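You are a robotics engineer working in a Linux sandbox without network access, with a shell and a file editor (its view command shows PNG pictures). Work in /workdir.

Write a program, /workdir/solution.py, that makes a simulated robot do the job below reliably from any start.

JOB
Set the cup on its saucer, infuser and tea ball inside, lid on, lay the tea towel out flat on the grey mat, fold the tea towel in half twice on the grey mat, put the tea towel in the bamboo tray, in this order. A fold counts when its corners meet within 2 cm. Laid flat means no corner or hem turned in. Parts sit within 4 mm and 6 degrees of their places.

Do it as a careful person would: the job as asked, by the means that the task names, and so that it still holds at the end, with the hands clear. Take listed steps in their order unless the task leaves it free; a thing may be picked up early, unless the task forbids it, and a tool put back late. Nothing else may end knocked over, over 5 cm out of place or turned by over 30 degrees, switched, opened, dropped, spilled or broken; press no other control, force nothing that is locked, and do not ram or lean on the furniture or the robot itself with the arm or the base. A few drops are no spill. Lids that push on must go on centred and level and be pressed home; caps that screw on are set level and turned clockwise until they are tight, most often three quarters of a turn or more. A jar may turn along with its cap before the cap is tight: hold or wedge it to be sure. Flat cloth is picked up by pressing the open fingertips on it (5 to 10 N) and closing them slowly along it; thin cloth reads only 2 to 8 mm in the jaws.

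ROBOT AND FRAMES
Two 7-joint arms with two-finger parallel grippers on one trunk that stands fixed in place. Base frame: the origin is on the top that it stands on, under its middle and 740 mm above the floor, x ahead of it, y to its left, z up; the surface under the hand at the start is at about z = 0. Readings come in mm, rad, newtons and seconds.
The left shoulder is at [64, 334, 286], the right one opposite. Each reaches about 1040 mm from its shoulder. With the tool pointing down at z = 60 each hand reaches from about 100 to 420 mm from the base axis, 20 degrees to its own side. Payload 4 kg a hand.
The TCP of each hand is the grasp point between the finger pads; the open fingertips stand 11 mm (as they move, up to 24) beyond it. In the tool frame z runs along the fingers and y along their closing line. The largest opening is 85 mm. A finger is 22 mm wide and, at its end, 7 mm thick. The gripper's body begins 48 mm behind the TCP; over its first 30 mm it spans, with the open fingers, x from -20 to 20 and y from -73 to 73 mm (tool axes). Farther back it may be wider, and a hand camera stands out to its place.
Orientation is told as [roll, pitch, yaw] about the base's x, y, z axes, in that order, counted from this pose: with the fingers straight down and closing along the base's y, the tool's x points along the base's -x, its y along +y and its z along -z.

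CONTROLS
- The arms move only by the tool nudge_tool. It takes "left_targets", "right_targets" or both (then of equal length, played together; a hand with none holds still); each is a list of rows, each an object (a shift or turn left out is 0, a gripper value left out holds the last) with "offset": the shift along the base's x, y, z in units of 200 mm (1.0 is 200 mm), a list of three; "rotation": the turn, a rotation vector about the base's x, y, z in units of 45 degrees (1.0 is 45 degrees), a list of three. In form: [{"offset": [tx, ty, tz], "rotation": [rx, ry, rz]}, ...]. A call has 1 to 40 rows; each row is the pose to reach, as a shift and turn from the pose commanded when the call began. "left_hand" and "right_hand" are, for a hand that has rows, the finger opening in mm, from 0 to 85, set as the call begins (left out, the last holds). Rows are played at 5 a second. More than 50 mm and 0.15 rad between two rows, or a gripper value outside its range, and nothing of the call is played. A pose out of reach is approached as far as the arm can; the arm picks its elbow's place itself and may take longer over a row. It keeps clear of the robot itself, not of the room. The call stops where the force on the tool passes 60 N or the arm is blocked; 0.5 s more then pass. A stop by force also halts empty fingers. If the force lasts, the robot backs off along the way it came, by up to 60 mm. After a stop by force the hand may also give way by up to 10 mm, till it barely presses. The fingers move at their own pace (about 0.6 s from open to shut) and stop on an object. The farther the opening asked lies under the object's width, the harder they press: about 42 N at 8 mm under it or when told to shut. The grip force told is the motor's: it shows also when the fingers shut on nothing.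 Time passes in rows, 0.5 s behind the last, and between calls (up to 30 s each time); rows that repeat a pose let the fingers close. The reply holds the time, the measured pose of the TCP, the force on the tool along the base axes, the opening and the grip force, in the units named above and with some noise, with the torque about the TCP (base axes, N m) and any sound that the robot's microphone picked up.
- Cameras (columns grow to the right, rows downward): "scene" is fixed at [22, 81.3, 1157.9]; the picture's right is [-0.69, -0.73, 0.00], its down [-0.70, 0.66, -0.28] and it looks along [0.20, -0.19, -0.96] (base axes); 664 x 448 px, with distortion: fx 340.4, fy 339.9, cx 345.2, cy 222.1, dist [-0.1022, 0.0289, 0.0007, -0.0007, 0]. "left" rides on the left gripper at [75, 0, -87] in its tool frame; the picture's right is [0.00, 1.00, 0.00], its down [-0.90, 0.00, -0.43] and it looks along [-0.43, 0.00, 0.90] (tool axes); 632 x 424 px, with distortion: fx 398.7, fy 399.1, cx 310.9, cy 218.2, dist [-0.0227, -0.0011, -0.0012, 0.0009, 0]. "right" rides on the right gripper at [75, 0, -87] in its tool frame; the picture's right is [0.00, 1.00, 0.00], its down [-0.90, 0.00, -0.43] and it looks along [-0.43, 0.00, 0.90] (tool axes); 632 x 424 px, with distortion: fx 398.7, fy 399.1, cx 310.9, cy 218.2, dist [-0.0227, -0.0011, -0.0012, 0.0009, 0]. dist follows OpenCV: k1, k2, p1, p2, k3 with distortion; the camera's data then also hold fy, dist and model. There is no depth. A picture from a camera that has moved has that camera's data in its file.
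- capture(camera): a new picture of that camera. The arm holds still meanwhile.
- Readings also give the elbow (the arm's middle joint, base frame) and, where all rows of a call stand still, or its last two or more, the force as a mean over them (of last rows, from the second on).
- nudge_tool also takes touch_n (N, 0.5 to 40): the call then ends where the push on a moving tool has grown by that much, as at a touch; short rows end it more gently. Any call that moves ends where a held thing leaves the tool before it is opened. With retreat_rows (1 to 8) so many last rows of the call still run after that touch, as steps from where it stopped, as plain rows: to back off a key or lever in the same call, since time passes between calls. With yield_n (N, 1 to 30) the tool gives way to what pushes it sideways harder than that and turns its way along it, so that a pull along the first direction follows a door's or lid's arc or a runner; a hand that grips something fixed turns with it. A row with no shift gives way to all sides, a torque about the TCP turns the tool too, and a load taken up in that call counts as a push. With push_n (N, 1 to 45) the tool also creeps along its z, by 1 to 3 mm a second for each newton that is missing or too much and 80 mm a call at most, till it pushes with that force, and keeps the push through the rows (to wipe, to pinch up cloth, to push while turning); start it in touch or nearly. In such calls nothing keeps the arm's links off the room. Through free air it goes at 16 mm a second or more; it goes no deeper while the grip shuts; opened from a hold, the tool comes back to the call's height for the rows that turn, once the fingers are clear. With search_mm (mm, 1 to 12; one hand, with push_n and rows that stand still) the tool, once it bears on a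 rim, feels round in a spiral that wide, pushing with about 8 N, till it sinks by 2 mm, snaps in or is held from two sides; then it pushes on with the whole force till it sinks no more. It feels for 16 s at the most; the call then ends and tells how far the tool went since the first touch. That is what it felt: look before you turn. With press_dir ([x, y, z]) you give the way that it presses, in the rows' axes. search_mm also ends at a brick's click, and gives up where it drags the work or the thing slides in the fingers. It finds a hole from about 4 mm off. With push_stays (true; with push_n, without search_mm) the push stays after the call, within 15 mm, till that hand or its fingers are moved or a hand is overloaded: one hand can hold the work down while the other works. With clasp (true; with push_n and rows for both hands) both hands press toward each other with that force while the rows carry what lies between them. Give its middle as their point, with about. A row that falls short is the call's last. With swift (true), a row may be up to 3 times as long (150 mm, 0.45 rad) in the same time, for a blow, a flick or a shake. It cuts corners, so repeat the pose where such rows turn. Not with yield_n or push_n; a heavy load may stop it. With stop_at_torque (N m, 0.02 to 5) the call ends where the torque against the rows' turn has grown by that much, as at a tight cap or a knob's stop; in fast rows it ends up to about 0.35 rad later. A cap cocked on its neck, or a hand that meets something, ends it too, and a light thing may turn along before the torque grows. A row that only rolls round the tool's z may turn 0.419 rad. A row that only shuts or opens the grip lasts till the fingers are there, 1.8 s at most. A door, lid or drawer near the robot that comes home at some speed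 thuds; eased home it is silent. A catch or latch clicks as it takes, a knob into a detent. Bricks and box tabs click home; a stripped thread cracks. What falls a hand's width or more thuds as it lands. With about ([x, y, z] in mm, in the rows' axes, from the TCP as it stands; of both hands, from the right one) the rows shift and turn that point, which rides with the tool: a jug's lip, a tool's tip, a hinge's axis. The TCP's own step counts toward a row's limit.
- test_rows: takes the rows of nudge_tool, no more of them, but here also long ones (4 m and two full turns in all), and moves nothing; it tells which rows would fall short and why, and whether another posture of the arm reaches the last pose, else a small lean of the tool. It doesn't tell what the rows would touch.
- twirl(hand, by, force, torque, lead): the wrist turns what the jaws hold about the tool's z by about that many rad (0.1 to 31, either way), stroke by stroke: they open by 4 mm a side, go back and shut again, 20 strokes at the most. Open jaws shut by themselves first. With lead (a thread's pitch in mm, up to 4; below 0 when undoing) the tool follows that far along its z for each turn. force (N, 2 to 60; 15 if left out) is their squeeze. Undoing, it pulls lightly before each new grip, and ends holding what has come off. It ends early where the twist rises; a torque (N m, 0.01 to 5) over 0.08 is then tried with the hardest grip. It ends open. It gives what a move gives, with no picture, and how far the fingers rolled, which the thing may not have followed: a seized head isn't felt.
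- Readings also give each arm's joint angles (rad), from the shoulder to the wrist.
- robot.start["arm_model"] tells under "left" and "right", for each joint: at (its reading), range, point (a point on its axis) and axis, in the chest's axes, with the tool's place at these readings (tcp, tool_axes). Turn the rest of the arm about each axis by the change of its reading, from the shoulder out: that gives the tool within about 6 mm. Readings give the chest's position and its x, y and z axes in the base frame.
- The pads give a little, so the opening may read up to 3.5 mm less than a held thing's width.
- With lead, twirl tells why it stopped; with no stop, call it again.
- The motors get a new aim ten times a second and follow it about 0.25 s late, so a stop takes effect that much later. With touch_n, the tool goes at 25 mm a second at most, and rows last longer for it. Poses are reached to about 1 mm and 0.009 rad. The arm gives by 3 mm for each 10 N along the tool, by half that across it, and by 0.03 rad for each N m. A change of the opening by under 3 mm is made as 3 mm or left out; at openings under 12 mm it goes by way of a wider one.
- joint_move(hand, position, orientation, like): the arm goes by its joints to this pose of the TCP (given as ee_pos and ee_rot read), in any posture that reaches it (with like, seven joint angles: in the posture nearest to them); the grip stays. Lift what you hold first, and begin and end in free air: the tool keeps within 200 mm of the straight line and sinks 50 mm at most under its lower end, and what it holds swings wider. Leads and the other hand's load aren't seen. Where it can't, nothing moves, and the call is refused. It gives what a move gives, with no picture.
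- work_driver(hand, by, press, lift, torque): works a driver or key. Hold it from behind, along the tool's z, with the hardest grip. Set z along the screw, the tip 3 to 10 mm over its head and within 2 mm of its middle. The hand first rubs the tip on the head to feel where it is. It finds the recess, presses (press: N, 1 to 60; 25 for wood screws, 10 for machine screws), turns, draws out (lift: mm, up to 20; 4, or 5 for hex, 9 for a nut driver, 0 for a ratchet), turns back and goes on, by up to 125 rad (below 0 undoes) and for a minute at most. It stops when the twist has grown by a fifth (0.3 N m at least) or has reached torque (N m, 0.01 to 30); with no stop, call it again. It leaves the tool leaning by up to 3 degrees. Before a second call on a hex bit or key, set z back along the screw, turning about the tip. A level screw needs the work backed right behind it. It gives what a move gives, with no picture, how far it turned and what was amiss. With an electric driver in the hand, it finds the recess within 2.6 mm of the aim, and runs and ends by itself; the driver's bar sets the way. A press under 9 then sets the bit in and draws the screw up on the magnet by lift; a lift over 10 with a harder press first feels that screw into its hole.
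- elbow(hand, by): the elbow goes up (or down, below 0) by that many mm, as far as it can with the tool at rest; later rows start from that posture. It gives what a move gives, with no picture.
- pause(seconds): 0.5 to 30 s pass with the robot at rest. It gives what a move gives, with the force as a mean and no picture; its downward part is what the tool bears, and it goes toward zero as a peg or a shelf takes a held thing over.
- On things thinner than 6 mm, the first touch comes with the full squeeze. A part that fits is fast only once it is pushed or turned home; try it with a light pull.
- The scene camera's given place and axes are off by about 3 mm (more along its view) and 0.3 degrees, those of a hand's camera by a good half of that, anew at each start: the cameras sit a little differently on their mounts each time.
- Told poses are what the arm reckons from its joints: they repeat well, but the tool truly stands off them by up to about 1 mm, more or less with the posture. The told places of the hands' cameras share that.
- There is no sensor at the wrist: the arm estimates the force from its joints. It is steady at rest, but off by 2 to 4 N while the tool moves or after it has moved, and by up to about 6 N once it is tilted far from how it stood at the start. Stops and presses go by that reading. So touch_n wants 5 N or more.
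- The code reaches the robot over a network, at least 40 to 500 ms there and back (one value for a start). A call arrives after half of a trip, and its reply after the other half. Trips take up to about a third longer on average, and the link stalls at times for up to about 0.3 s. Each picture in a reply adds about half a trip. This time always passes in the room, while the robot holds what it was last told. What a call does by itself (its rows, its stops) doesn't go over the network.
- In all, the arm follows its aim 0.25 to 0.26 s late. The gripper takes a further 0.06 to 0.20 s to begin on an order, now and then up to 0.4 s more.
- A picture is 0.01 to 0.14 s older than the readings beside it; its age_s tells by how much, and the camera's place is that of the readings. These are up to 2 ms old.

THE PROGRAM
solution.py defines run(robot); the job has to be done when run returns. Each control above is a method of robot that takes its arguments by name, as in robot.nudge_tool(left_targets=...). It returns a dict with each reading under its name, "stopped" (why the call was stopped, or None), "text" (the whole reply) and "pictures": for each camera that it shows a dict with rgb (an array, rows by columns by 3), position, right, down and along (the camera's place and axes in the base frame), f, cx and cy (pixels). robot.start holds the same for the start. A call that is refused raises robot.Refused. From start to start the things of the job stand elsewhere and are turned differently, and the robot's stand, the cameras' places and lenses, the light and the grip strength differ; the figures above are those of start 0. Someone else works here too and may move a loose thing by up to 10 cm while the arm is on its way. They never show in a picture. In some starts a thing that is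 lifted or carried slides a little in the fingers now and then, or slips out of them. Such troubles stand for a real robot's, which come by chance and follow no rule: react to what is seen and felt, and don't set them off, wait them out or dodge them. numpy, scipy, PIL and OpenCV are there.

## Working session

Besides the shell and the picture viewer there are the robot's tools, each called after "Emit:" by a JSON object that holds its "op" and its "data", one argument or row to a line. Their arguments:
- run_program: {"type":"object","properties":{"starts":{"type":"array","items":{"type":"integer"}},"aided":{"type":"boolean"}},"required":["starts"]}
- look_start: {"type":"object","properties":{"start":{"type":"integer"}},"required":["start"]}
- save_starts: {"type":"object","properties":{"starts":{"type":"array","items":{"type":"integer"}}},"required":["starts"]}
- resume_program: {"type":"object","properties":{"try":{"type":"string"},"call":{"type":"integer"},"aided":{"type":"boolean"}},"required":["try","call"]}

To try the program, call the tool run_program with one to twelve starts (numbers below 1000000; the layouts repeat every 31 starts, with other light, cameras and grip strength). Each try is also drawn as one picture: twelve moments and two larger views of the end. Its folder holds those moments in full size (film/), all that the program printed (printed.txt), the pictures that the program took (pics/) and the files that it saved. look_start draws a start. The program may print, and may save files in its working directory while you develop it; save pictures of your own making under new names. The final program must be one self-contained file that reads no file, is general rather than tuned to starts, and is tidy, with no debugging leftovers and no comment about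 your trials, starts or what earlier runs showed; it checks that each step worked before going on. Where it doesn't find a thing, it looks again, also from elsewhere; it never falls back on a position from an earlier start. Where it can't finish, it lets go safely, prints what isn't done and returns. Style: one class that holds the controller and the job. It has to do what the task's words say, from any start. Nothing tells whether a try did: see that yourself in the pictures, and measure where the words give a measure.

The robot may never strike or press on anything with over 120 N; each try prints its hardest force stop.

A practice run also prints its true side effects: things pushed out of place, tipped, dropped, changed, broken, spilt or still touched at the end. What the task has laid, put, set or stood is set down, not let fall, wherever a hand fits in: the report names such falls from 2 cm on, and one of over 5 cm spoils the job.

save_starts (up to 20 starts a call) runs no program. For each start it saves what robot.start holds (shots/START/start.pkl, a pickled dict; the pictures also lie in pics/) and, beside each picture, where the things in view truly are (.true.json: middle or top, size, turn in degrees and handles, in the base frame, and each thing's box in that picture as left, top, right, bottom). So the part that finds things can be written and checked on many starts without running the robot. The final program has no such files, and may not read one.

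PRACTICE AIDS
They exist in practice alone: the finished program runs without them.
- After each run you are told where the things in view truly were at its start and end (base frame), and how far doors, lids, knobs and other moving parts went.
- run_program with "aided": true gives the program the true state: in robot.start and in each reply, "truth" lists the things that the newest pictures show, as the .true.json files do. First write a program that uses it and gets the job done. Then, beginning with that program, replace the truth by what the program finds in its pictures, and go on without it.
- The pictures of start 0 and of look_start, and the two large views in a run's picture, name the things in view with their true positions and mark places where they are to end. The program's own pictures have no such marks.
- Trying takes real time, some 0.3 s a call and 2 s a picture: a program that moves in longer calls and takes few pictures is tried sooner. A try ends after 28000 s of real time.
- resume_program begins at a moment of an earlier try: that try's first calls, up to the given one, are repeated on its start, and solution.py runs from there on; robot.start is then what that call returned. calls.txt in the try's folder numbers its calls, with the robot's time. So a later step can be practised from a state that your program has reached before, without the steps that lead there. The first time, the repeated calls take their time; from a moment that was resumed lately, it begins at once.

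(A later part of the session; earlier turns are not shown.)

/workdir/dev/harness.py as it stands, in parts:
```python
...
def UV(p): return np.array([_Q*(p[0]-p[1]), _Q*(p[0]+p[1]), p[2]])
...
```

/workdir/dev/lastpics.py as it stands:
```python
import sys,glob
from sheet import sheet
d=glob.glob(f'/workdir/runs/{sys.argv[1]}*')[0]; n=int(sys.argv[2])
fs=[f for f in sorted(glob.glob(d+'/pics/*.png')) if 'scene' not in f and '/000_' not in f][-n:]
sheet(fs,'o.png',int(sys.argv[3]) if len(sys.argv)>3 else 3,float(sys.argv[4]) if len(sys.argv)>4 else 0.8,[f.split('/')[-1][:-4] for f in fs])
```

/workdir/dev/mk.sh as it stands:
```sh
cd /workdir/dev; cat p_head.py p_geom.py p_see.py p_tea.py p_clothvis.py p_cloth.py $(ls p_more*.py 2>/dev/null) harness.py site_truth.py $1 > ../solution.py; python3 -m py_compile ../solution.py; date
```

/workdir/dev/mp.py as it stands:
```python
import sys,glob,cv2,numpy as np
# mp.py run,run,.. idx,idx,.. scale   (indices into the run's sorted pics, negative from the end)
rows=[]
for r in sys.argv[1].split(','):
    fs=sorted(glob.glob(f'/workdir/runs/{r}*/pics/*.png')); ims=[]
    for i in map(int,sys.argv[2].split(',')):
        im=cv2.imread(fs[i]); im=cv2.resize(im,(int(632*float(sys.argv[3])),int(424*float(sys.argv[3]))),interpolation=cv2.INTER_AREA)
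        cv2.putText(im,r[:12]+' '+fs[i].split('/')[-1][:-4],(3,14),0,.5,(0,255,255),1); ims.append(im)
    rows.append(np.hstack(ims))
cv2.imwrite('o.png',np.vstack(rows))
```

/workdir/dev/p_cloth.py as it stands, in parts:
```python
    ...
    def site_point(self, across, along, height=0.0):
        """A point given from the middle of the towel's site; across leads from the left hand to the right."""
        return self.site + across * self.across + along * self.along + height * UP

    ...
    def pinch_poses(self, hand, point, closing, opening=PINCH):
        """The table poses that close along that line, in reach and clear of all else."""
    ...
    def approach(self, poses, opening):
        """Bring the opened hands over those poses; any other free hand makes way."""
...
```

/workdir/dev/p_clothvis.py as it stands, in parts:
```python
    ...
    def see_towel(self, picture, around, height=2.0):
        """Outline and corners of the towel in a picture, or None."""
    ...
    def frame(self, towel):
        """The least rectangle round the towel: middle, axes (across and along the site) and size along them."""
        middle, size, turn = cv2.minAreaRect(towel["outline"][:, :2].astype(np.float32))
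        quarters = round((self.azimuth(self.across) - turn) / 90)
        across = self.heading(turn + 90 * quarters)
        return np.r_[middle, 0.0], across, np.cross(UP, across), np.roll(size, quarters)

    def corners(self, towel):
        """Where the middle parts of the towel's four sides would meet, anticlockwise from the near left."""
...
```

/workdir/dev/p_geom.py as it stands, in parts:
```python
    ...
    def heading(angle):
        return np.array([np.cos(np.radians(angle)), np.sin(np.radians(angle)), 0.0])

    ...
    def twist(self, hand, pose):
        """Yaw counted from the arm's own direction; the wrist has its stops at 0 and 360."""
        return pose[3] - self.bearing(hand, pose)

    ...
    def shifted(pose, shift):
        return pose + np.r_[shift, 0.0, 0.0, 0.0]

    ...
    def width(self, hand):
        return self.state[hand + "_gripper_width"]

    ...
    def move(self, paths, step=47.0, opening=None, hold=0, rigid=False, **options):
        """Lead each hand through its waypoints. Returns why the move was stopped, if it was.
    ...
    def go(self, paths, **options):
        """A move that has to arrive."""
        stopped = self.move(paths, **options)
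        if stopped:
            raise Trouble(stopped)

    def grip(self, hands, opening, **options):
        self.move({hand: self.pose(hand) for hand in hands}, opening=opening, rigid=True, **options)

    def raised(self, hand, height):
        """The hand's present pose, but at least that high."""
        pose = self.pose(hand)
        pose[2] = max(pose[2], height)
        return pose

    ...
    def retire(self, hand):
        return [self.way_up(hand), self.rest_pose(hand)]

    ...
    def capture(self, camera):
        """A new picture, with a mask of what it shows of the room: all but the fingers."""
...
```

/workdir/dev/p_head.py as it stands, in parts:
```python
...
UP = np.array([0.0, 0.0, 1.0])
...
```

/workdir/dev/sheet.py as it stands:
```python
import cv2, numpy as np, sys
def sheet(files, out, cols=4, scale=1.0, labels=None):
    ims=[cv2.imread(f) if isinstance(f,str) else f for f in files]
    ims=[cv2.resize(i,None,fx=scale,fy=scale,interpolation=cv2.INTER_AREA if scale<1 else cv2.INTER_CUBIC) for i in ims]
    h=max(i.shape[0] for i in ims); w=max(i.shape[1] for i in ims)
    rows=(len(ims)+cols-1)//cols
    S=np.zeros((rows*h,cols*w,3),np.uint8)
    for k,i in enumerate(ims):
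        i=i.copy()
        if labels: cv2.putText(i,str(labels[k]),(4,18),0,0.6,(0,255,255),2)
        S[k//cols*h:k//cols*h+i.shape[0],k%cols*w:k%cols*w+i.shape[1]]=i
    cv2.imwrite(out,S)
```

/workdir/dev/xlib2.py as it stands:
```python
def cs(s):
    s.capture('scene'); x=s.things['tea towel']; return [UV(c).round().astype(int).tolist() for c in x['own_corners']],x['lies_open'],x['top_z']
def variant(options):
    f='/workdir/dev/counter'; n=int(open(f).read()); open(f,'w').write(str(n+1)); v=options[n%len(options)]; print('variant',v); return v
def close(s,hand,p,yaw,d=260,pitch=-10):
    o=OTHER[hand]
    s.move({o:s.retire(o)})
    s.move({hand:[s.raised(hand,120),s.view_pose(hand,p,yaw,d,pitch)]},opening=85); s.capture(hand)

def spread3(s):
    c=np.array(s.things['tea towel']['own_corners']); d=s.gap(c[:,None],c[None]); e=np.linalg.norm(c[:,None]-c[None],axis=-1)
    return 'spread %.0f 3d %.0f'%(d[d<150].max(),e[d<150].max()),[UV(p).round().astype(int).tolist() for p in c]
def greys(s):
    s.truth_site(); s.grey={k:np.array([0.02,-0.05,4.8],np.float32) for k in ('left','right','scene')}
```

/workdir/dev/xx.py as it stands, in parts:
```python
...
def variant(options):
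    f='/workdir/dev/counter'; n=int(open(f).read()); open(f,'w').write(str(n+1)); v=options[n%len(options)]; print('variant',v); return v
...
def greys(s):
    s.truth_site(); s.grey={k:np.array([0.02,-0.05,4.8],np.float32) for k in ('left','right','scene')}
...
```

```bash
cd /workdir/dev; python3 lastpics.py 103 16 4 0.62; grep -v cap ../runs/103_start1/log.txt | tail -n 25 | cut -c1-200
```

```text
#7 t=189.3  R[396.4 174.5  11. ] tw154 [-0.  0.] w85.1 F[ 0  0 -1] E[423.  21. 618.]
#8 t=191.6  R[398.  175.6 -11.1] tw154 [-0.  0.] w85.1 F[-1  1  2] E[424.  39. 605.] stopped in row 7 (right hand): the force on the tool changed by as much as was asked; the 
#9 t=194.5  R[328.7 292.4 -11.3] tw141 [-0.  0.] w85.6 F[ 0 -1  4] E[378. 102. 569.]
#11 t=198.8  L[199.3 309.5 -25.6] tw175 [-0. 90.] w85.1 F[3 0 1]
#13 t=201.9  L[199.4 329.1  -2.8] tw173 [ 0. 90.] w85.1 F[ 1 -2  0]
#15 t=205.1  L[199.  348.   12.3] tw169 [-0. 91.] w85.1 F[ 1 -2  0]
#17 t=207.7  L[199.5 371.2   3.9] tw166 [-0. 90.] w2.9 F[ 0 -4  1]
#19 t=210.0  L[198.8 371.2  19.6] tw166 [-0. 60.] w2.9 F[ 0 -3 -2]
#20 t=213.2  L[193.9 236.   25.3] tw194 [ 0. 55.] w2.9 F[2 0 1] R[330.6 177.4 -11.4] tw151 [-0. -0.] w85.6 F[1 2 4] E[376.  58. 610.]
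#22 t=215.1  R[332.1 174.4  57.4] tw152 [-0.  0.] w85.1 F[ 0  0 -1] E[382.  -2. 647.]
#23 t=217.5  R[205.1 106.1  11.9] tw175 [ 0. -0.] w36.8 F[0 0 0] E[311.  42. 634.]
#24 t=219.4  R[204.7 106.6   0.6] tw175 [0. 0.] w36.8 F[0 0 1] E[298.  52. 629.] stopped in row 5 (right hand): the force on the tool changed by as much as was asked; the 
#25 t=220.9  R[222.1 110.8   1.6] tw178 [-1.  0.] w6.4 F[ 0  2 10] E[311.  47. 631.]
#27 t=227.1  L[321.6 250.9 101.4] tw275 [52.  9.] w2.9 F[ 1 -1  0] R[338.5 127.5  95.6] tw199 [-0.  0.] w1.9 F[ 1  1 -2] E[404. -68. 667.]
#30 t=233.8  L[447.4 272.   16.3] tw356 [ 17. -47.] w2.9 F[-1 -1  2] R[454.8 144.1  14.3] tw217 [-1.  0.] w1.9 F[1 0 1] E[489. -30. 611.]
#33 t=236.4  R[454.9 144.   14.5] tw217 [-1.  0.] w24.8 F[1 0 1] E[489. -30. 611.]
#34 t=238.0  R[494.6 148.8   8.2] tw221 [-1. -0.] w24.8 F[ 0  0 -1] E[513. -37. 598.]
#36 t=240.0  R[494.9 148.5  80.5] tw221 [-1.  0.] w24.8 F[ 2  0 -2] E[492. -84. 631.]
#37 t=241.2  L[447.8 271.7  16.5] tw356 [ 17. -47.] w14.1 F[-1 -1  1]
#38 t=242.9  L[441.  316.7  16.1] tw352 [ 17. -47.] w14.1 F[ 0 -2  0]
#40 t=247.5  L[396.4 328.5 200.2] tw265 [-0. -0.] w14.1 F[1 0 0]
#41 t=248.9  L[396.4 328.4 200.1] tw265 [-0. -0.] w14.1 F[ 1 -1  0] R[494.6 149.2 160.1] tw221 [-1.  0.] w24.8 F[ 0  1 -2] E[ 458. -121.  659.]
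#42 t=252.3  L[379.8 209.4 220.1] tw186 [-20.   0.] w84.8 F[ 0 -2  0] R[724.8 -32.2 299.8] tw180 [ 0. -0.] w85.1 F[ 0  0 -1] E[ 456. -189.  666.]
   seen 2 whole False area 0.259 [([473, 141], 0.41)]
real 221
```

View /workdir/dev/o.png

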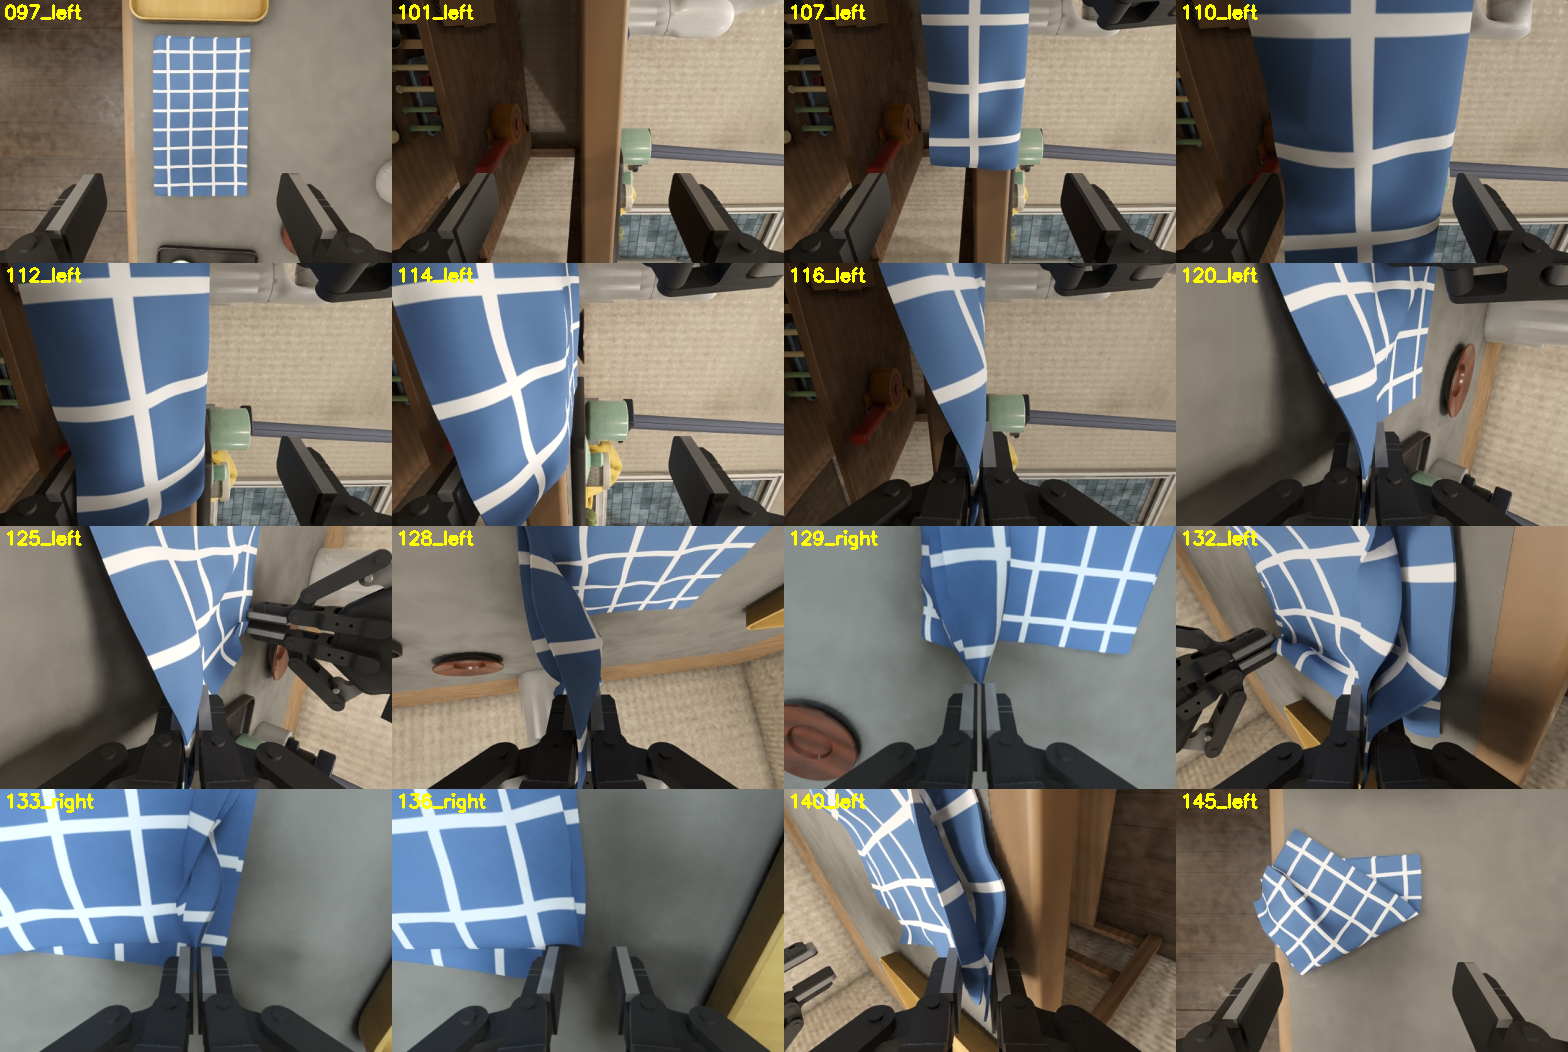

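```bash
cd /workdir/dev; ls -la x[0-9a-b].py y*.py e*.py | awk '{print $9,$5,$8}'; for f in x5.py x6.py x7.py x8.py xa.py xb.py; do echo "== $f"; cut -c1-220 $f | head -40; done
```

```text
e1.py 11330 22:47
e2.py 899 12:06
e3.py 685 12:11
e4.py 1199 12:17
e5.py 924 12:22
e6.py 13986 20:47
e7.py 3330 20:48
ed.py 497 17:43
x1.py 454 17:43
x2.py 1919 13:33
x3.py 1412 16:09
x4.py 1788 18:34
x5.py 2847 18:55
x6.py 2149 19:41
x7.py 8280 20:27
x8.py 1488 21:35
x9.py 2287 22:29
xa.py 1633 22:36
xb.py 1214 22:43
y1.py 1831 19:03
y2.py 2530 19:13
y3.py 757 19:26
== x5.py
def fold_a(s,towel,bias=0):
    middle, across, along, _ = s.frame(towel)
    corners, poses = s.corners(towel), {}
    for hand, side, hem in zip(HANDS, (1, -1), (corners[[0,3]], corners[[1,2]])):
        point = hem.mean(0) + 12 * side * across + bias * along
        poses[hand] = [pose for pose in s.pinch_poses(hand, point, along) if s.heading(pose[3]) @ across < 0][0]
    s.pinch(poses); print('w',s.width('left'),s.width('right'))
    width=s.pair_station()[2]
    s.carry(s.pair_path([s.station(s.site_point(0,v,z),s.across,width) for v,z in ((0,110),(60,200),(265,190),(265,165))]),step=30,hold=2)
    log(cs(s))
    s.go(s.pair_path([s.station(s.site_point(0,v,z),s.across,width) for v,z in ((150,137),(10,16),(-5,7))]),step=25)
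    s.let_go(HANDS,30)
    t=s.survey_towel(s.site_point(0,85),470,6); print(spread3(s),s.frame(t)[3]); return t
def fold_b(s,sheet,lift=90,dist=146,zl=24,lean=35,bias=0,W=50,end=-115,deep=24):
    middle, across, along, size = s.frame(sheet)
    yaw = s.azimuth(along) + 180
    side = sheet["outline"][np.abs((sheet["outline"] - middle) @ across) < 20]
    spine = middle + ((side - middle) @ along).min() * along + bias * across
    right = s.table_pose("right", spine + 8 * along, yaw, -10)
    left = s.make_pose("left", spine + dist * along + zl * UP, yaw, 12)
    s.pinch({"right": right})
    s.carry({"right": s.shifted(right, lift * UP)}, step=20)
    s.go({"left": s.view_pose('left',spine+110*along+50*UP,135+180-40,260,35)},opening=85); s.capture('left')
    s.go({"left": [s.shifted(left, 130 * UP + 70 * along), s.shifted(left, 55 * UP), left]}, opening=W)
    s.capture('left'); print(cs(s))
    s.holding.add("left")
    s.grip(["left"], 0, hold=1); print('w',s.width('left'),s.width('right'),cs(s)); s.capture('left')
    half=(np.sqrt((dist-8)**2+(lift-zl)**2-deep**2)-3)/2; line=s.site_point(0,(spine-s.site)@s.along+8+half)
    def course(*places):
        return {"left": [np.r_[line + half * s.along + (ahead + deep * laid) * s.across + (height - deep * (1 - laid)) * UP, left[3], 12, lean * roll] for ahead, height, laid, roll in places],
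                "right": [np.r_[line - half * s.along + ahead * s.across + height * UP, right[3], -10, lean * roll] for ahead, height, laid, roll in places]}
    s.carry(course(((spine - s.site) @ s.across, 160, 0, 0), (130, 158, 0, .5)), step=30, hold=3); print(cs(s)); s.capture('left')
    s.carry(course((100, 118, 0,.5), (30, 105, 0,.7), (-40, 65, 0.5,1), (end+15, 20, 1,1), (end, 11, 1,1)), step=20); print(cs(s)); s.capture('left')
    s.let_go(HANDS, 20)
    t=s.survey_towel(line + (end+75) * s.across+30*s.along, 340, 10); print(spread3(s),s.frame(t)[3],s.things['tea towel']['top_z']); return t
def experiment(s):
    s.truth_site()
    t=s.survey_towel(s.site_point(0,85),470,6)
    fold_b(s,t,lift=115,dist=118,zl=52,W=45,deep=15)
== x6.py
def fold_b(s,sheet,lift=90,dist=133,zl=None,pitch=20,lean=35,bias=0,W=75,end=-115,deep=41,span=152,gap=0):
    middle, across, along, size = s.frame(sheet)
    yaw = s.azimuth(along) + 180
    side = sheet["outline"][np.abs((sheet["outline"] - middle) @ across) < 20]
    spine = middle + ((side - middle) @ along).min() * along + bias * across
    right = s.table_pose("right", spine + 8 * along, yaw, -10)
    left = s.table_pose("left", spine + dist * along, yaw, pitch); left[2]+=3 if zl is None else zl
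    s.pinch({"right": right})
    s.carry({"right": s.shifted(right, lift * UP)}, step=20)
    s.go({"left": [s.shifted(left, 130 * UP + 70 * along), s.shifted(left, 55 * UP+20*along), left]}, opening=W)
    s.capture('left'); print(cs(s))
    s.holding.add("left")
    s.grip(["left"], gap, hold=1); print('w',s.width('left'),s.width('right'),cs(s)); s.capture('left')
    half=span/2; line=s.site_point(0,(spine-s.site)@s.along+8+half)
    def course(*places):
        return {"left": [np.r_[line + half * s.along + (ahead + deep * laid) * s.across + (height - deep * (1 - laid)) * UP, left[3], 12, lean * roll] for ahead, height, laid, roll in places],
                "right": [np.r_[line - half * s.along + ahead * s.across + height * UP, right[3], -10, lean * roll] for ahead, height, laid, roll in places]}
    s.carry(course(((spine - s.site) @ s.across, 160, 0, 0), (130, 158, 0, .5)), step=30, hold=3); print(cs(s)); s.capture('left')
    s.carry(course((100, 118, 0,.5), (30, 105, 0,.7), (-40, 65, 0.5,1), (end+15, 20, 1,1), (end, 11, 1,1)), step=20); print(cs(s)); s.capture('left')
    s.let_go(HANDS, 20)
    t=s.survey_towel(line + (end+75) * s.across+30*s.along, 340, 10); print(spread3(s),s.frame(t)[3],s.things['tea towel']['top_z']); return t
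def experiment(s):
    s.truth_site(); s.grey={'left':np.zeros(3)}
    p=s.look('left',s.site_point(0,-150),135,470,-20); s.grey={}; p=s.capture('left'); tones,seen,_=s.top_view(p,'tones',s.site_point(0,-120),60,3); s.grey={k:p['grey']+np.median(tones[seen],0) for k in ('left','right','
    t=s.survey_towel(s.site_point(0,85),470,6)
    fold_b(s,t,**variant([dict()]))
== x7.py
def finish(s,way,yaw):
    t = s.look_at_towel("right", s.tray["centre"], yaw, 370, 14)
    print(spread3(s),s.frame(t)[3],s.things['tea towel']['top_z'],s.outside(s.tray,t['outline']).max())
def to_tray(s, stack, inside=10, W=40, off=0, end=55):
    middle, across, along, size = s.frame(stack)
    back = stack["outline"][np.abs((stack["outline"] - middle) @ along - off) < 20]
    spine = middle + ((back - middle) @ across).min() * across+off*along
    pose = s.pinch_poses("right", spine + inside*across, across, W)
    pose = [p for p in pose if s.heading(p[3])@along<0][0]
    s.pinch({"right": pose}, W); print('w',s.width('right'),cs(s)); s.capture('right')
    way = s.heading(s.azimuth(s.along) + (s.tray["yaw"] - s.azimuth(s.along) + 45) % 90 - 45)
    def course(*places):
        return [s.make_pose("right", s.tray["centre"] + ahead * way - off*np.cross(UP,way)+height * UP, s.azimuth(way) + 90) for ahead, height in places]
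    s.carry({"right": [s.shifted(pose, 100 * UP + 40 * across), s.shifted(pose, 190 * UP + 110 * across)] + course((-220, 190))}, step=30, hold=2); print(cs(s)); s.capture('right')
    s.carry({"right": course((-170, 130), (-70, 110), (end-35, 50), (end, 22), (end, 10))}, step=20); print(cs(s)); s.capture('right')
    s.let_go(["right"], 40)
    finish(s,way,s.azimuth(way) + 90)
def experiment(s):
    greys(s)
    t=s.see_towel(s.capture('right'),s.site_point(-40,70),10)
    f,k=variant([('to_tray',dict(inside=22,W=62)),('to_tray',dict(inside=17,W=52,off=15))]); globals()[f](s,t,**k)
def by_middle(s, stack, turn=0, W=85, du=0, dv=0):
    middle, across, along, size = s.frame(stack)
    d=s.heading(s.azimuth(across)+turn); p=middle+du*across+dv*along
    pose = min(s.pinch_poses("right", p, d, W),key=lambda p:abs(s.twist('right',p)-180))
    s.go({'left':s.rest_pose('left'),'right':s.shifted(pose,150*UP)},opening=W); s.go({'right':s.shifted(pose,12*UP)}); s.holding.add('right')
    s.move({'right': s.shifted(pose, -25 * UP)}, step=5, rigid=True, touch_n=6); s.grip(['right'], 0, hold=1, push_n=8)
    print('w',s.width('right'),cs(s)); s.capture('right')
    a = s.heading(s.azimuth(s.across) + (s.tray["yaw"] - s.azimuth(s.across) + 45) % 90 - 45); yaw=pose[3]+s.wrapped(s.azimuth(a)-s.azimuth(across))
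    goal=np.r_[s.tray['centre']+du*a+dv*np.cross(UP,a),yaw,0,0]
    s.carry({'right':s.shifted(pose,100*UP)},step=20,hold=2); print(cs(s)); s.capture('right')
    s.carry({'right':[s.shifted(goal,100*UP),s.shifted(goal,18*UP)]},step=25)
    s.move({'right':goal},step=4,touch_n=5,rigid=True); print(cs(s)); s.capture('right')
    for w in (30,55,72,W): s.grip(['right'],w,hold=1,push_n=6)
    print(cs(s)); s.let_go(['right'],W)
    finish(s,a,s.azimuth(a) - 90)
def experiment(s):
    greys(s)
    t=s.see_towel(s.capture('right'),s.site_point(-40,70),10)
    f,k=variant([('by_middle',dict()),('by_middle',dict(turn=90))]); globals()[f](s,t,**k)
== x8.py
def tow(s, stack, inside=7, W=46, z=85, end=70, off=0, pitch=0, path=None):
    middle, across, along, size = s.frame(stack); way=s.tray_way()
    yaw=s.azimuth(across)+180
    pose = s.table_pose("right", s.edge_middle(stack,across) - inside*across+off*along, yaw,0)
    s.pinch({"right": pose}, W); print('w',s.width('right'),cs(s)); s.capture('right')
    def course(*places):
        return [s.make_pose("right", s.tray["centre"] + ahead * way + off*along+height * UP, yaw+s.wrapped(s.azimuth(way)-s.azimuth(across)),p) for ahead, height,p in places]
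    s.go({'left':s.view_pose('left',s.tray['centre']-130*way+40*UP,s.azimuth(way)-75,330,45)},opening=85)
    s.carry({"right": course((-175,z*.7,pitch),(-140, z,pitch))}, step=15); print(cs(s)); s.capture('left')
    s.carry({"right": course((-60, z,pitch))}, step=15); print(cs(s)); s.capture('left')
    s.carry({"right": course((0, 40,pitch), (end-20, 14,0),(end,12,0))}, step=15); print(cs(s)); s.capture('right')
    s.move({'right':s.shifted(s.pose('right'),-15*UP)},step=4,touch_n=5,rigid=True); s.grip(['right'],W+10,hold=2,push_n=4)
    s.let_go(["right"], W+10)
    t = s.look_at_towel("right", s.tray["centre"], s.azimuth(way) - 90, 370, 14)
    print(spread3(s),s.frame(t)[3],s.things['tea towel']['top_z'],s.outside(s.tray,t['outline']).max())
def experiment(s):
    greys(s)
    t=s.see_towel(s.capture('right'),s.site_point(40,70),10)
    tow(s,t,**variant([dict(off=-10),dict(W=38,off=-10,inside=5,z=70,pitch=20)]))
== xa.py
def side(s,hand,p,yaw,d=230,pitch=35):
    s.move({hand:[s.raised(hand,120),s.view_pose(hand,p,yaw,d,pitch)]},opening=85); s.capture(hand)
def best(s,hand,p,d,W=0): return min(s.pinch_poses(hand,p,d,W),key=lambda q:abs(q[4])+abs(s.twist(hand,q)-180)/20)
def hold(s,hand,p,d):
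    pose=best(s,hand,p,d,60)
    s.go({hand:[s.raised(hand,120),s.shifted(pose,120*UP),s.shifted(pose,12*UP)]},opening=60)
    s.move({hand:s.shifted(pose,-15*UP)},step=5,rigid=True,touch_n=6)
    s.move({hand:s.pose(hand)},hold=3,rigid=True,push_n=15,push_stays=True)
def sweep(s,hand,p,d,z=3.5,a=-60,b=12,push=None):
    pose=best(s,hand,p+a*d,d)
    s.go({hand:[s.raised(hand,100),s.shifted(pose,100*UP),s.shifted(pose,15*UP),s.shifted(pose,z*UP)]},opening=0,hold=1)
    s.move({hand:[s.shifted(pose,(b-a)*d+z*UP)]},step=10,**({'push_n':push} if push else {}))
    s.go({hand:s.raised(hand,80)})
def experiment(s):
    greys(s); U,V=s.across,s.along
    t=s.see_towel(s.capture('left'),s.site); c=s.corners(t); print(cs(s))
    s.move({'left':s.retire('left')})
    hold(s,'right',c.mean(0)+40*U,V)
    sweep(s,'left',c[3],s.unit(V-U),a=-70,b=10); print('hover',cs(s))
    sweep(s,'left',c[3],s.unit(V-U),a=-60,b=10,push=3); print('press',cs(s))
    side(s,'left',c[3]+20*U-20*V,s.azimuth(U+0.6*V))
    s.move({h:s.retire(h) for h in HANDS})
    hold(s,'left',c.mean(0)-20*U,V)
    sweep(s,'right',c[1]-12*U,-V,a=-70,b=12); print('hover',cs(s))
    sweep(s,'right',c[1]-12*U,-V,a=-70,b=12,push=3); print('press',cs(s))
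    sweep(s,'right',c[1]+14*V,U,a=-90,b=12,push=3); print('along',cs(s))
    side(s,'right',c[1]-50*U+20*V,s.azimuth(-U+0.3*V),260,25)
== xb.py
def experiment(s):
    greys(s); s.site=WW(385,129); v=variant([dict(z=3,W=64,inn=0),dict(z=4.5,W=64,inn=-6)])
    t=s.see_towel(s.capture('left'),s.site_point(0,5)); s.lies_flat(t); print(cs(s))
    c=s.corners(t); mid,across,along,_=s.frame(t)
    crease=t['outline'][np.argmin(s.gap(c[3],t['outline']))]; inward=s.unit(across-along)
    d=s.gap(crease,c[3]); crease=c[3]+d*inward
    turn=s.wrapped(s.azimuth(s.across)-s.azimuth(across))
    lp=min(s.pinch_poses('left',crease+v['inn']*inward,inward,v['W']),key=lambda p:s.strain('left',p[3]+turn,s.hem_stations('left'))+3*abs(p[4]))
    rp=min(s.pinch_poses('right',c[2]-24*across-16*along,along),key=lambda p:s.strain('right',p[3]+turn,s.hem_stations('right'))+3*abs(p[4]))
    print('depth',d,lp,rp)
    s.pinch({'right':rp})
    s.go({'left':[s.shifted(lp,150*UP),s.shifted(lp,40*UP)]},opening=v['W']); s.capture('left')
    s.go({'left':s.shifted(lp,v['z']*UP)},step=15,rigid=True); s.capture('left')
    s.grip(['left'],0,hold=1); s.holding.add('left'); print('w',s.width('left'),s.width('right'),cs(s)); s.capture('left')
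    s.check_hold()
    s.stretch_and_lay(); s.put_down_towel()
    t=s.survey_towel(s.site_point(0,5)); print(s.lies_flat(t),cs(s))
```

```bash
cd /workdir/dev; cat > xf.py <<'E'
def tc(s,cam='left'):
    s.capture(cam); x=s.things['tea towel']; return [UV(c).round().astype(int).tolist() for c in x['own_corners']]
def test(s,hand,c,edge,inward,W=37,deep=16,side=14,push=8,roll=0,steps=(0,),shut=0):
    p=c+side*edge+deep*inward
    pose=min(s.pinch_poses(hand,p,inward,W),key=lambda q:abs(q[4])+abs(s.twist(hand,q)-180)/20)
    # roll>0: outer finger lower
    pose[5]=roll*np.sign(s.heading(pose[3]+90)@inward)
    s.approach({hand:pose},W); s.holding.add(hand)
    s.move({hand: s.shifted(pose, -25 * UP)}, step=5, rigid=True, touch_n=6)
    s.grip([hand],W,hold=2,push_n=push)
    for w in steps: s.grip([hand], w, hold=1, push_n=push)
    w=s.width(hand); a=tc(s,hand)
    s.move({hand:s.shifted(s.pose(hand),80*UP+30*edge)},step=15,hold=2); print(hand,'w',w,s.width(hand),a,tc(s,hand))
def experiment(s):
    greys(s); v=variant([(dict(),dict(W=60,deep=24,roll=4)),(dict(W=60,deep=36,side=14),dict(W=60,deep=36,push=20,steps=(50,40,30,20,12,0)))])
    t=s.see_towel(s.capture('left'),s.site_point(0,85),6); c=s.corners(t); _,A,B,_=s.frame(t)
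    test(s,'left',c[3],A,-B,**v[0]); test(s,'right',c[2],-A,-B,**v[1])
E
cat xlib2.py xf.py > xx.py; bash mk.sh xx.py; echo 0 > counter
```

```text
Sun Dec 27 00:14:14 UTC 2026
```

Emit:
{"op": "resume_program", "data": {
  "try": "061_start1",
  "call": 71,
  "aided": true
}}

```text
start 1: the program ran to its end; ended at 204 s after 17 calls; force stops 0; side effects: blue towel is still touched; picture: runs/104_start1/film.png
truly, at the start (base frame, mm): wooden saucer middle [117.0, -133.0, 8.0], turned -60.0 degrees; tall tea cup middle [160.0, 39.0, 39.0], turned 42.0 degrees; tea infuser middle [99.0, 108.0, 29.0], turned 42.0 degrees; tea ball middle [170.0, 171.0, 16.0], turned 42.0 degrees; tea cup lid middle [231.0, 103.0, 19.0], turned 42.0 degrees; tea towel middle [531.0, -667.0, 18.0], its own corners [[549.0, -780.0, 1.0], [497.0, -696.0, 3.0], [507.0, -511.0, 1.0], [498.0, -713.0, 6.0]], 20% lying open; grey mat top [300.0, -223.0, 0.0], turned 135.0 degrees; towel basket top [629.0, -344.0, 4.0], turned 134.0 degrees; bamboo tray middle [629.0, -344.0, 14.0], turned 134.0 degrees
truly, at the end (base frame, mm): wooden saucer middle [117.0, -133.0, 8.0], turned -60.0 degrees; tall tea cup middle [160.0, 39.0, 39.0], turned 42.0 degrees; tea infuser middle [99.0, 108.0, 29.0], turned 42.0 degrees; tea ball middle [170.0, 171.0, 16.0], turned 42.0 degrees; tea cup lid middle [231.0, 103.0, 19.0], turned 42.0 degrees; tea towel middle [438.0, -122.0, 18.0], its own corners [[389.0, -2.0, 78.0], [549.0, -170.0, 76.0], [589.0, -181.0, 4.0], [392.0, 36.0, 1.0]], 45% lying open; grey mat top [300.0, -223.0, 0.0], turned 135.0 degrees; towel basket top [629.0, -344.0, 4.0], turned 134.0 degrees; bamboo tray middle [629.0, -344.0, 14.0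], turned 134.0 degrees; black tray middle [164.0, 103.0, 7.0], turned 132.0 degrees
variant ({}, {'W': 60, 'deep': 24, 'roll': 4})
left w 2.4 2.4 [[248, 272, 1], [543, 284, 1], [547, 281, 1], [253, 298, 1]] [[276, 274, 78], [543, 284, 1], [547, 281, 1], [254, 301, 1]]
right w 11.2 10.9 [[276, 274, 78], [541, 271, 3], [546, 270, 3], [252, 303, 1]] [[276, 274, 78], [508, 268, 76], [544, 288, 4], [252, 303, 1]]
```

Emit:
{"op": "resume_program", "data": {
  "try": "061_start1",
  "call": 71,
  "aided": true
}}

```text
start 1: the program ran to its end; ended at 217 s after 22 calls; force stops 0; side effects: blue towel is still touched; picture: runs/105_start1/film.png
truly, at the start (base frame, mm): wooden saucer middle [117.0, -133.0, 8.0], turned -60.0 degrees; tall tea cup middle [160.0, 39.0, 39.0], turned 42.0 degrees; tea infuser middle [99.0, 108.0, 29.0], turned 42.0 degrees; tea ball middle [170.0, 171.0, 16.0], turned 42.0 degrees; tea cup lid middle [231.0, 103.0, 19.0], turned 42.0 degrees; tea towel middle [531.0, -667.0, 18.0], its own corners [[549.0, -780.0, 1.0], [497.0, -696.0, 3.0], [507.0, -511.0, 1.0], [498.0, -713.0, 6.0]], 20% lying open; grey mat top [300.0, -223.0, 0.0], turned 135.0 degrees; towel basket top [629.0, -344.0, 4.0], turned 134.0 degrees; bamboo tray middle [629.0, -344.0, 14.0], turned 134.0 degrees
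truly, at the end (base frame, mm): wooden saucer middle [117.0, -133.0, 8.0], turned -60.0 degrees; tall tea cup middle [160.0, 39.0, 39.0], turned 42.0 degrees; tea infuser middle [99.0, 108.0, 29.0], turned 42.0 degrees; tea ball middle [170.0, 171.0, 16.0], turned 42.0 degrees; tea cup lid middle [231.0, 103.0, 19.0], turned 42.0 degrees; tea towel middle [438.0, -122.0, 28.0], its own corners [[371.0, -17.0, 66.0], [542.0, -182.0, 67.0], [546.0, -187.0, 68.0], [395.0, 31.0, 1.0]], 39% lying open; grey mat top [300.0, -223.0, 0.0], turned 135.0 degrees; towel basket top [629.0, -344.0, 4.0], turned 134.0 degrees; bamboo tray middle [629.0, -344.0, 14.0], turned 134.0 degrees; black tray middle [164.0, 103.0, 7.0], turned 132.0 degrees
variant ({'W': 60, 'deep': 36, 'side': 14}, {'W': 60, 'deep': 36, 'push': 20, 'steps': (50, 40, 30, 20, 12, 0)})
left w 10.9 10.9 [[249, 263, 1], [542, 285, 1], [547, 282, 1], [252, 266, 0]] [[274, 252, 66], [542, 285, 1], [546, 281, 1], [255, 297, 1]]
right w 6.4 5.1 [[274, 252, 66], [544, 259, 1], [551, 258, 1], [260, 302, 1]] [[274, 250, 66], [512, 255, 67], [518, 254, 68], [257, 301, 1]]
```

```bash
cd /workdir/dev; python3 mp.py 104,105 -4,-3,-2,-1 0.62
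```

```text
(no output)
```

View /workdir/dev/o.png

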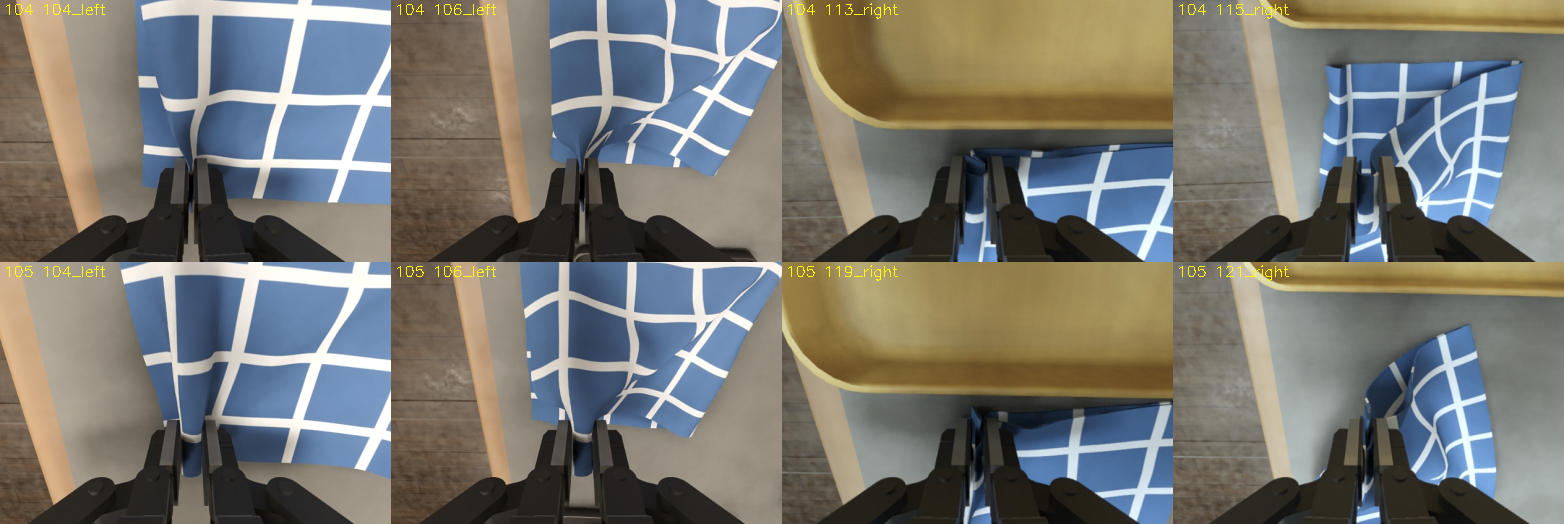

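```bash
cd /workdir/dev; cat > xf.py <<'E'
def tc(s,cam='left'):
    s.capture(cam); x=s.things['tea towel']; return [UV(c).round().astype(int).tolist() for c in x['own_corners']]
def test(s,hand,p,closing,W=37,push=8,step=0,lift=70):
    pose=min(s.pinch_poses(hand,p,closing,W),key=lambda q:abs(q[4])+abs(s.twist(hand,q)-180)/20)
    s.go({hand:[s.raised(hand,60),s.shifted(pose,60*UP),s.shifted(pose,12*UP)]},opening=W); s.holding.add(hand)
    s.move({hand: s.shifted(pose, -25 * UP)}, step=5, rigid=True, touch_n=6)
    s.grip([hand],W,hold=1,push_n=push); z=s.pose(hand)[2]
    for w in (list(np.arange(W-step,11,-step)) if step else [])+[0]: s.grip([hand], w, push_n=push)
    w=s.width(hand); p0=s.pose(hand)
    s.move({hand:s.shifted(p0,lift*UP)},step=20,hold=1); print(dict(W=W,push=push,step=step),'z %.1f %.1f'%(z,p0[2]),'w',w,s.width(hand),tc(s,hand))
def undo(s,hand,W):
    s.move({hand:s.shifted(s.pose(hand),-58*UP)},step=20); s.move({hand:s.shifted(s.pose(hand),-20*UP)},step=5,rigid=True,touch_n=5)
    s.grip([hand],W,hold=1,push_n=8); s.move({hand:s.raised(hand,50)})
def experiment(s):
    greys(s); v=variant([dict(W=37,push=20,step=8),dict(W=58,push=20,step=10),dict(W=58,push=8,step=0),dict(W=58,push=20,step=0)])
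    t=s.see_towel(s.capture('left'),s.site_point(0,85),6); c=s.corners(t); _,A,B,_=s.frame(t)
    s.move({'left':s.retire('left')})
    for d in (0,-90,90):
        p=(c[2]+c[3])/2-16*B+d*A
        test(s,'right',p,A,**v); undo(s,'right',v['W'])
E
cat xlib2.py xf.py > xx.py; bash mk.sh xx.py; echo 0 > counter
```

```text
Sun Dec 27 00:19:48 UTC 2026
```

Emit:
{"op": "resume_program", "data": {
  "try": "061_start1",
  "call": 71,
  "aided": true
}}

```text
start 1: the program ran to its end; ended at 243 s after 41 calls; force stops 0; side effects: none; picture: runs/106_start1/film.png
truly, at the start (base frame, mm): wooden saucer middle [117.0, -133.0, 8.0], turned -60.0 degrees; tall tea cup middle [160.0, 39.0, 39.0], turned 42.0 degrees; tea infuser middle [99.0, 108.0, 29.0], turned 42.0 degrees; tea ball middle [170.0, 171.0, 16.0], turned 42.0 degrees; tea cup lid middle [231.0, 103.0, 19.0], turned 42.0 degrees; tea towel middle [531.0, -667.0, 18.0], its own corners [[549.0, -780.0, 1.0], [497.0, -696.0, 3.0], [507.0, -511.0, 1.0], [498.0, -713.0, 6.0]], 20% lying open; grey mat top [300.0, -223.0, 0.0], turned 135.0 degrees; towel basket top [629.0, -344.0, 4.0], turned 134.0 degrees; bamboo tray middle [629.0, -344.0, 14.0], turned 134.0 degrees
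truly, at the end (base frame, mm): wooden saucer middle [117.0, -133.0, 8.0], turned -60.0 degrees; tall tea cup middle [160.0, 39.0, 39.0], turned 42.0 degrees; tea infuser middle [99.0, 108.0, 29.0], turned 42.0 degrees; tea ball middle [170.0, 171.0, 16.0], turned 42.0 degrees; tea cup lid middle [231.0, 103.0, 19.0], turned 42.0 degrees; tea towel middle [444.0, -131.0, 4.0], its own corners [[428.0, 25.0, 9.0], [572.0, -148.0, 2.0], [601.0, -196.0, 1.0], [410.0, 27.0, 1.0]], 48% lying open; grey mat top [300.0, -223.0, 0.0], turned 135.0 degrees; towel basket top [629.0, -344.0, 4.0], turned 134.0 degrees; bamboo tray middle [629.0, -344.0, 14.0], turned 134.0 degrees; black tray middle [164.0, 103.0, 7.0], turned 132.0 degrees
variant {'W': 37, 'push': 20, 'step': 8}
{'W': 37, 'push': 20, 'step': 8} z 0.8 2.3 w 2.4 2.4 [[296, 319, 1], [503, 313, 1], [530, 303, 1], [269, 303, 1]]
{'W': 37, 'push': 20, 'step': 8} z 0.6 2.1 w 2.4 2.4 [[305, 314, 71], [535, 299, 1], [556, 287, 1], [272, 306, 1]]
{'W': 37, 'push': 20, 'step': 8} z 0.9 2.4 w 6.4 2.4 [[285, 320, 9], [488, 301, 30], [555, 292, 1], [271, 309, 1]]
```

Emit:
{"op": "resume_program", "data": {
  "try": "061_start1",
  "call": 71,
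  "aided": true
}}

```text
start 1: the program ran to its end; ended at 249 s after 44 calls; force stops 0; side effects: none; picture: runs/107_start1/film.png
truly, at the start (base frame, mm): wooden saucer middle [117.0, -133.0, 8.0], turned -60.0 degrees; tall tea cup middle [160.0, 39.0, 39.0], turned 42.0 degrees; tea infuser middle [99.0, 108.0, 29.0], turned 42.0 degrees; tea ball middle [170.0, 171.0, 16.0], turned 42.0 degrees; tea cup lid middle [231.0, 103.0, 19.0], turned 42.0 degrees; tea towel middle [531.0, -667.0, 18.0], its own corners [[549.0, -780.0, 1.0], [497.0, -696.0, 3.0], [507.0, -511.0, 1.0], [498.0, -713.0, 6.0]], 20% lying open; grey mat top [300.0, -223.0, 0.0], turned 135.0 degrees; towel basket top [629.0, -344.0, 4.0], turned 134.0 degrees; bamboo tray middle [629.0, -344.0, 14.0], turned 134.0 degrees
truly, at the end (base frame, mm): wooden saucer middle [117.0, -133.0, 8.0], turned -60.0 degrees; tall tea cup middle [160.0, 39.0, 39.0], turned 42.0 degrees; tea infuser middle [99.0, 108.0, 29.0], turned 42.0 degrees; tea ball middle [170.0, 171.0, 16.0], turned 42.0 degrees; tea cup lid middle [231.0, 103.0, 19.0], turned 42.0 degrees; tea towel middle [444.0, -112.0, 6.0], its own corners [[428.0, 29.0, 8.0], [585.0, -123.0, 6.0], [584.0, -141.0, 4.0], [384.0, 23.0, 1.0]], 44% lying open; grey mat top [300.0, -223.0, 0.0], turned 135.0 degrees; towel basket top [629.0, -344.0, 4.0], turned 134.0 degrees; bamboo tray middle [629.0, -344.0, 14.0], turned 134.0 degrees; black tray middle [164.0, 103.0, 7.0], turned 132.0 degrees
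variant {'W': 58, 'push': 20, 'step': 10}
{'W': 58, 'push': 20, 'step': 10} z -2.9 2.4 w 11.5 11.2 [[290, 317, 1], [486, 322, 1], [523, 303, 1], [272, 302, 1]]
{'W': 58, 'push': 20, 'step': 10} z -3.6 2.1 w 9.1 3.5 [[302, 316, 70], [485, 331, 1], [525, 308, 1], [305, 301, 29]]
{'W': 58, 'push': 20, 'step': 10} z -3.9 1.9 w 6.1 4.0 [[282, 323, 7], [501, 320, 79], [496, 309, 61], [255, 288, 1]]
```

Emit:
{"op": "resume_program", "data": {
  "try": "061_start1",
  "call": 71,
  "aided": true
}}

```text
start 1: the program ran to its end; ended at 234 s after 32 calls; force stops 0; side effects: none; picture: runs/108_start1/film.png
truly, at the start (base frame, mm): wooden saucer middle [117.0, -133.0, 8.0], turned -60.0 degrees; tall tea cup middle [160.0, 39.0, 39.0], turned 42.0 degrees; tea infuser middle [99.0, 108.0, 29.0], turned 42.0 degrees; tea ball middle [170.0, 171.0, 16.0], turned 42.0 degrees; tea cup lid middle [231.0, 103.0, 19.0], turned 42.0 degrees; tea towel middle [531.0, -667.0, 18.0], its own corners [[549.0, -780.0, 1.0], [497.0, -696.0, 3.0], [507.0, -511.0, 1.0], [498.0, -713.0, 6.0]], 20% lying open; grey mat top [300.0, -223.0, 0.0], turned 135.0 degrees; towel basket top [629.0, -344.0, 4.0], turned 134.0 degrees; bamboo tray middle [629.0, -344.0, 14.0], turned 134.0 degrees
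truly, at the end (base frame, mm): wooden saucer middle [117.0, -133.0, 8.0], turned -60.0 degrees; tall tea cup middle [160.0, 39.0, 39.0], turned 42.0 degrees; tea infuser middle [99.0, 108.0, 29.0], turned 42.0 degrees; tea ball middle [170.0, 171.0, 16.0], turned 42.0 degrees; tea cup lid middle [231.0, 103.0, 19.0], turned 42.0 degrees; tea towel middle [447.0, -115.0, 8.0], its own corners [[448.0, 18.0, 7.0], [584.0, -118.0, 12.0], [580.0, -144.0, 1.0], [393.0, 14.0, 15.0]], 42% lying open; grey mat top [300.0, -223.0, 0.0], turned 135.0 degrees; towel basket top [629.0, -344.0, 4.0], turned 134.0 degrees; bamboo tray middle [629.0, -344.0, 14.0], turned 134.0 degrees; black tray middle [164.0, 103.0, 7.0], turned 132.0 degrees
variant {'W': 58, 'push': 8, 'step': 0}
{'W': 58, 'push': 8, 'step': 0} z -2.5 2.5 w 11.5 11.2 [[297, 320, 1], [478, 324, 1], [524, 301, 1], [271, 301, 1]]
{'W': 58, 'push': 8, 'step': 0} z -3.0 2.1 w 3.2 3.2 [[298, 312, 86], [482, 326, 1], [520, 298, 1], [296, 296, 42]]
{'W': 58, 'push': 8, 'step': 0} z -3.2 2.2 w 6.7 2.9 [[303, 328, 5], [500, 317, 92], [494, 301, 56], [268, 285, 16]]
```

```bash
cd /workdir/dev; python3 mp.py 106,107,108 -3,-2,-1 0.62
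```

```text
(no output)
```

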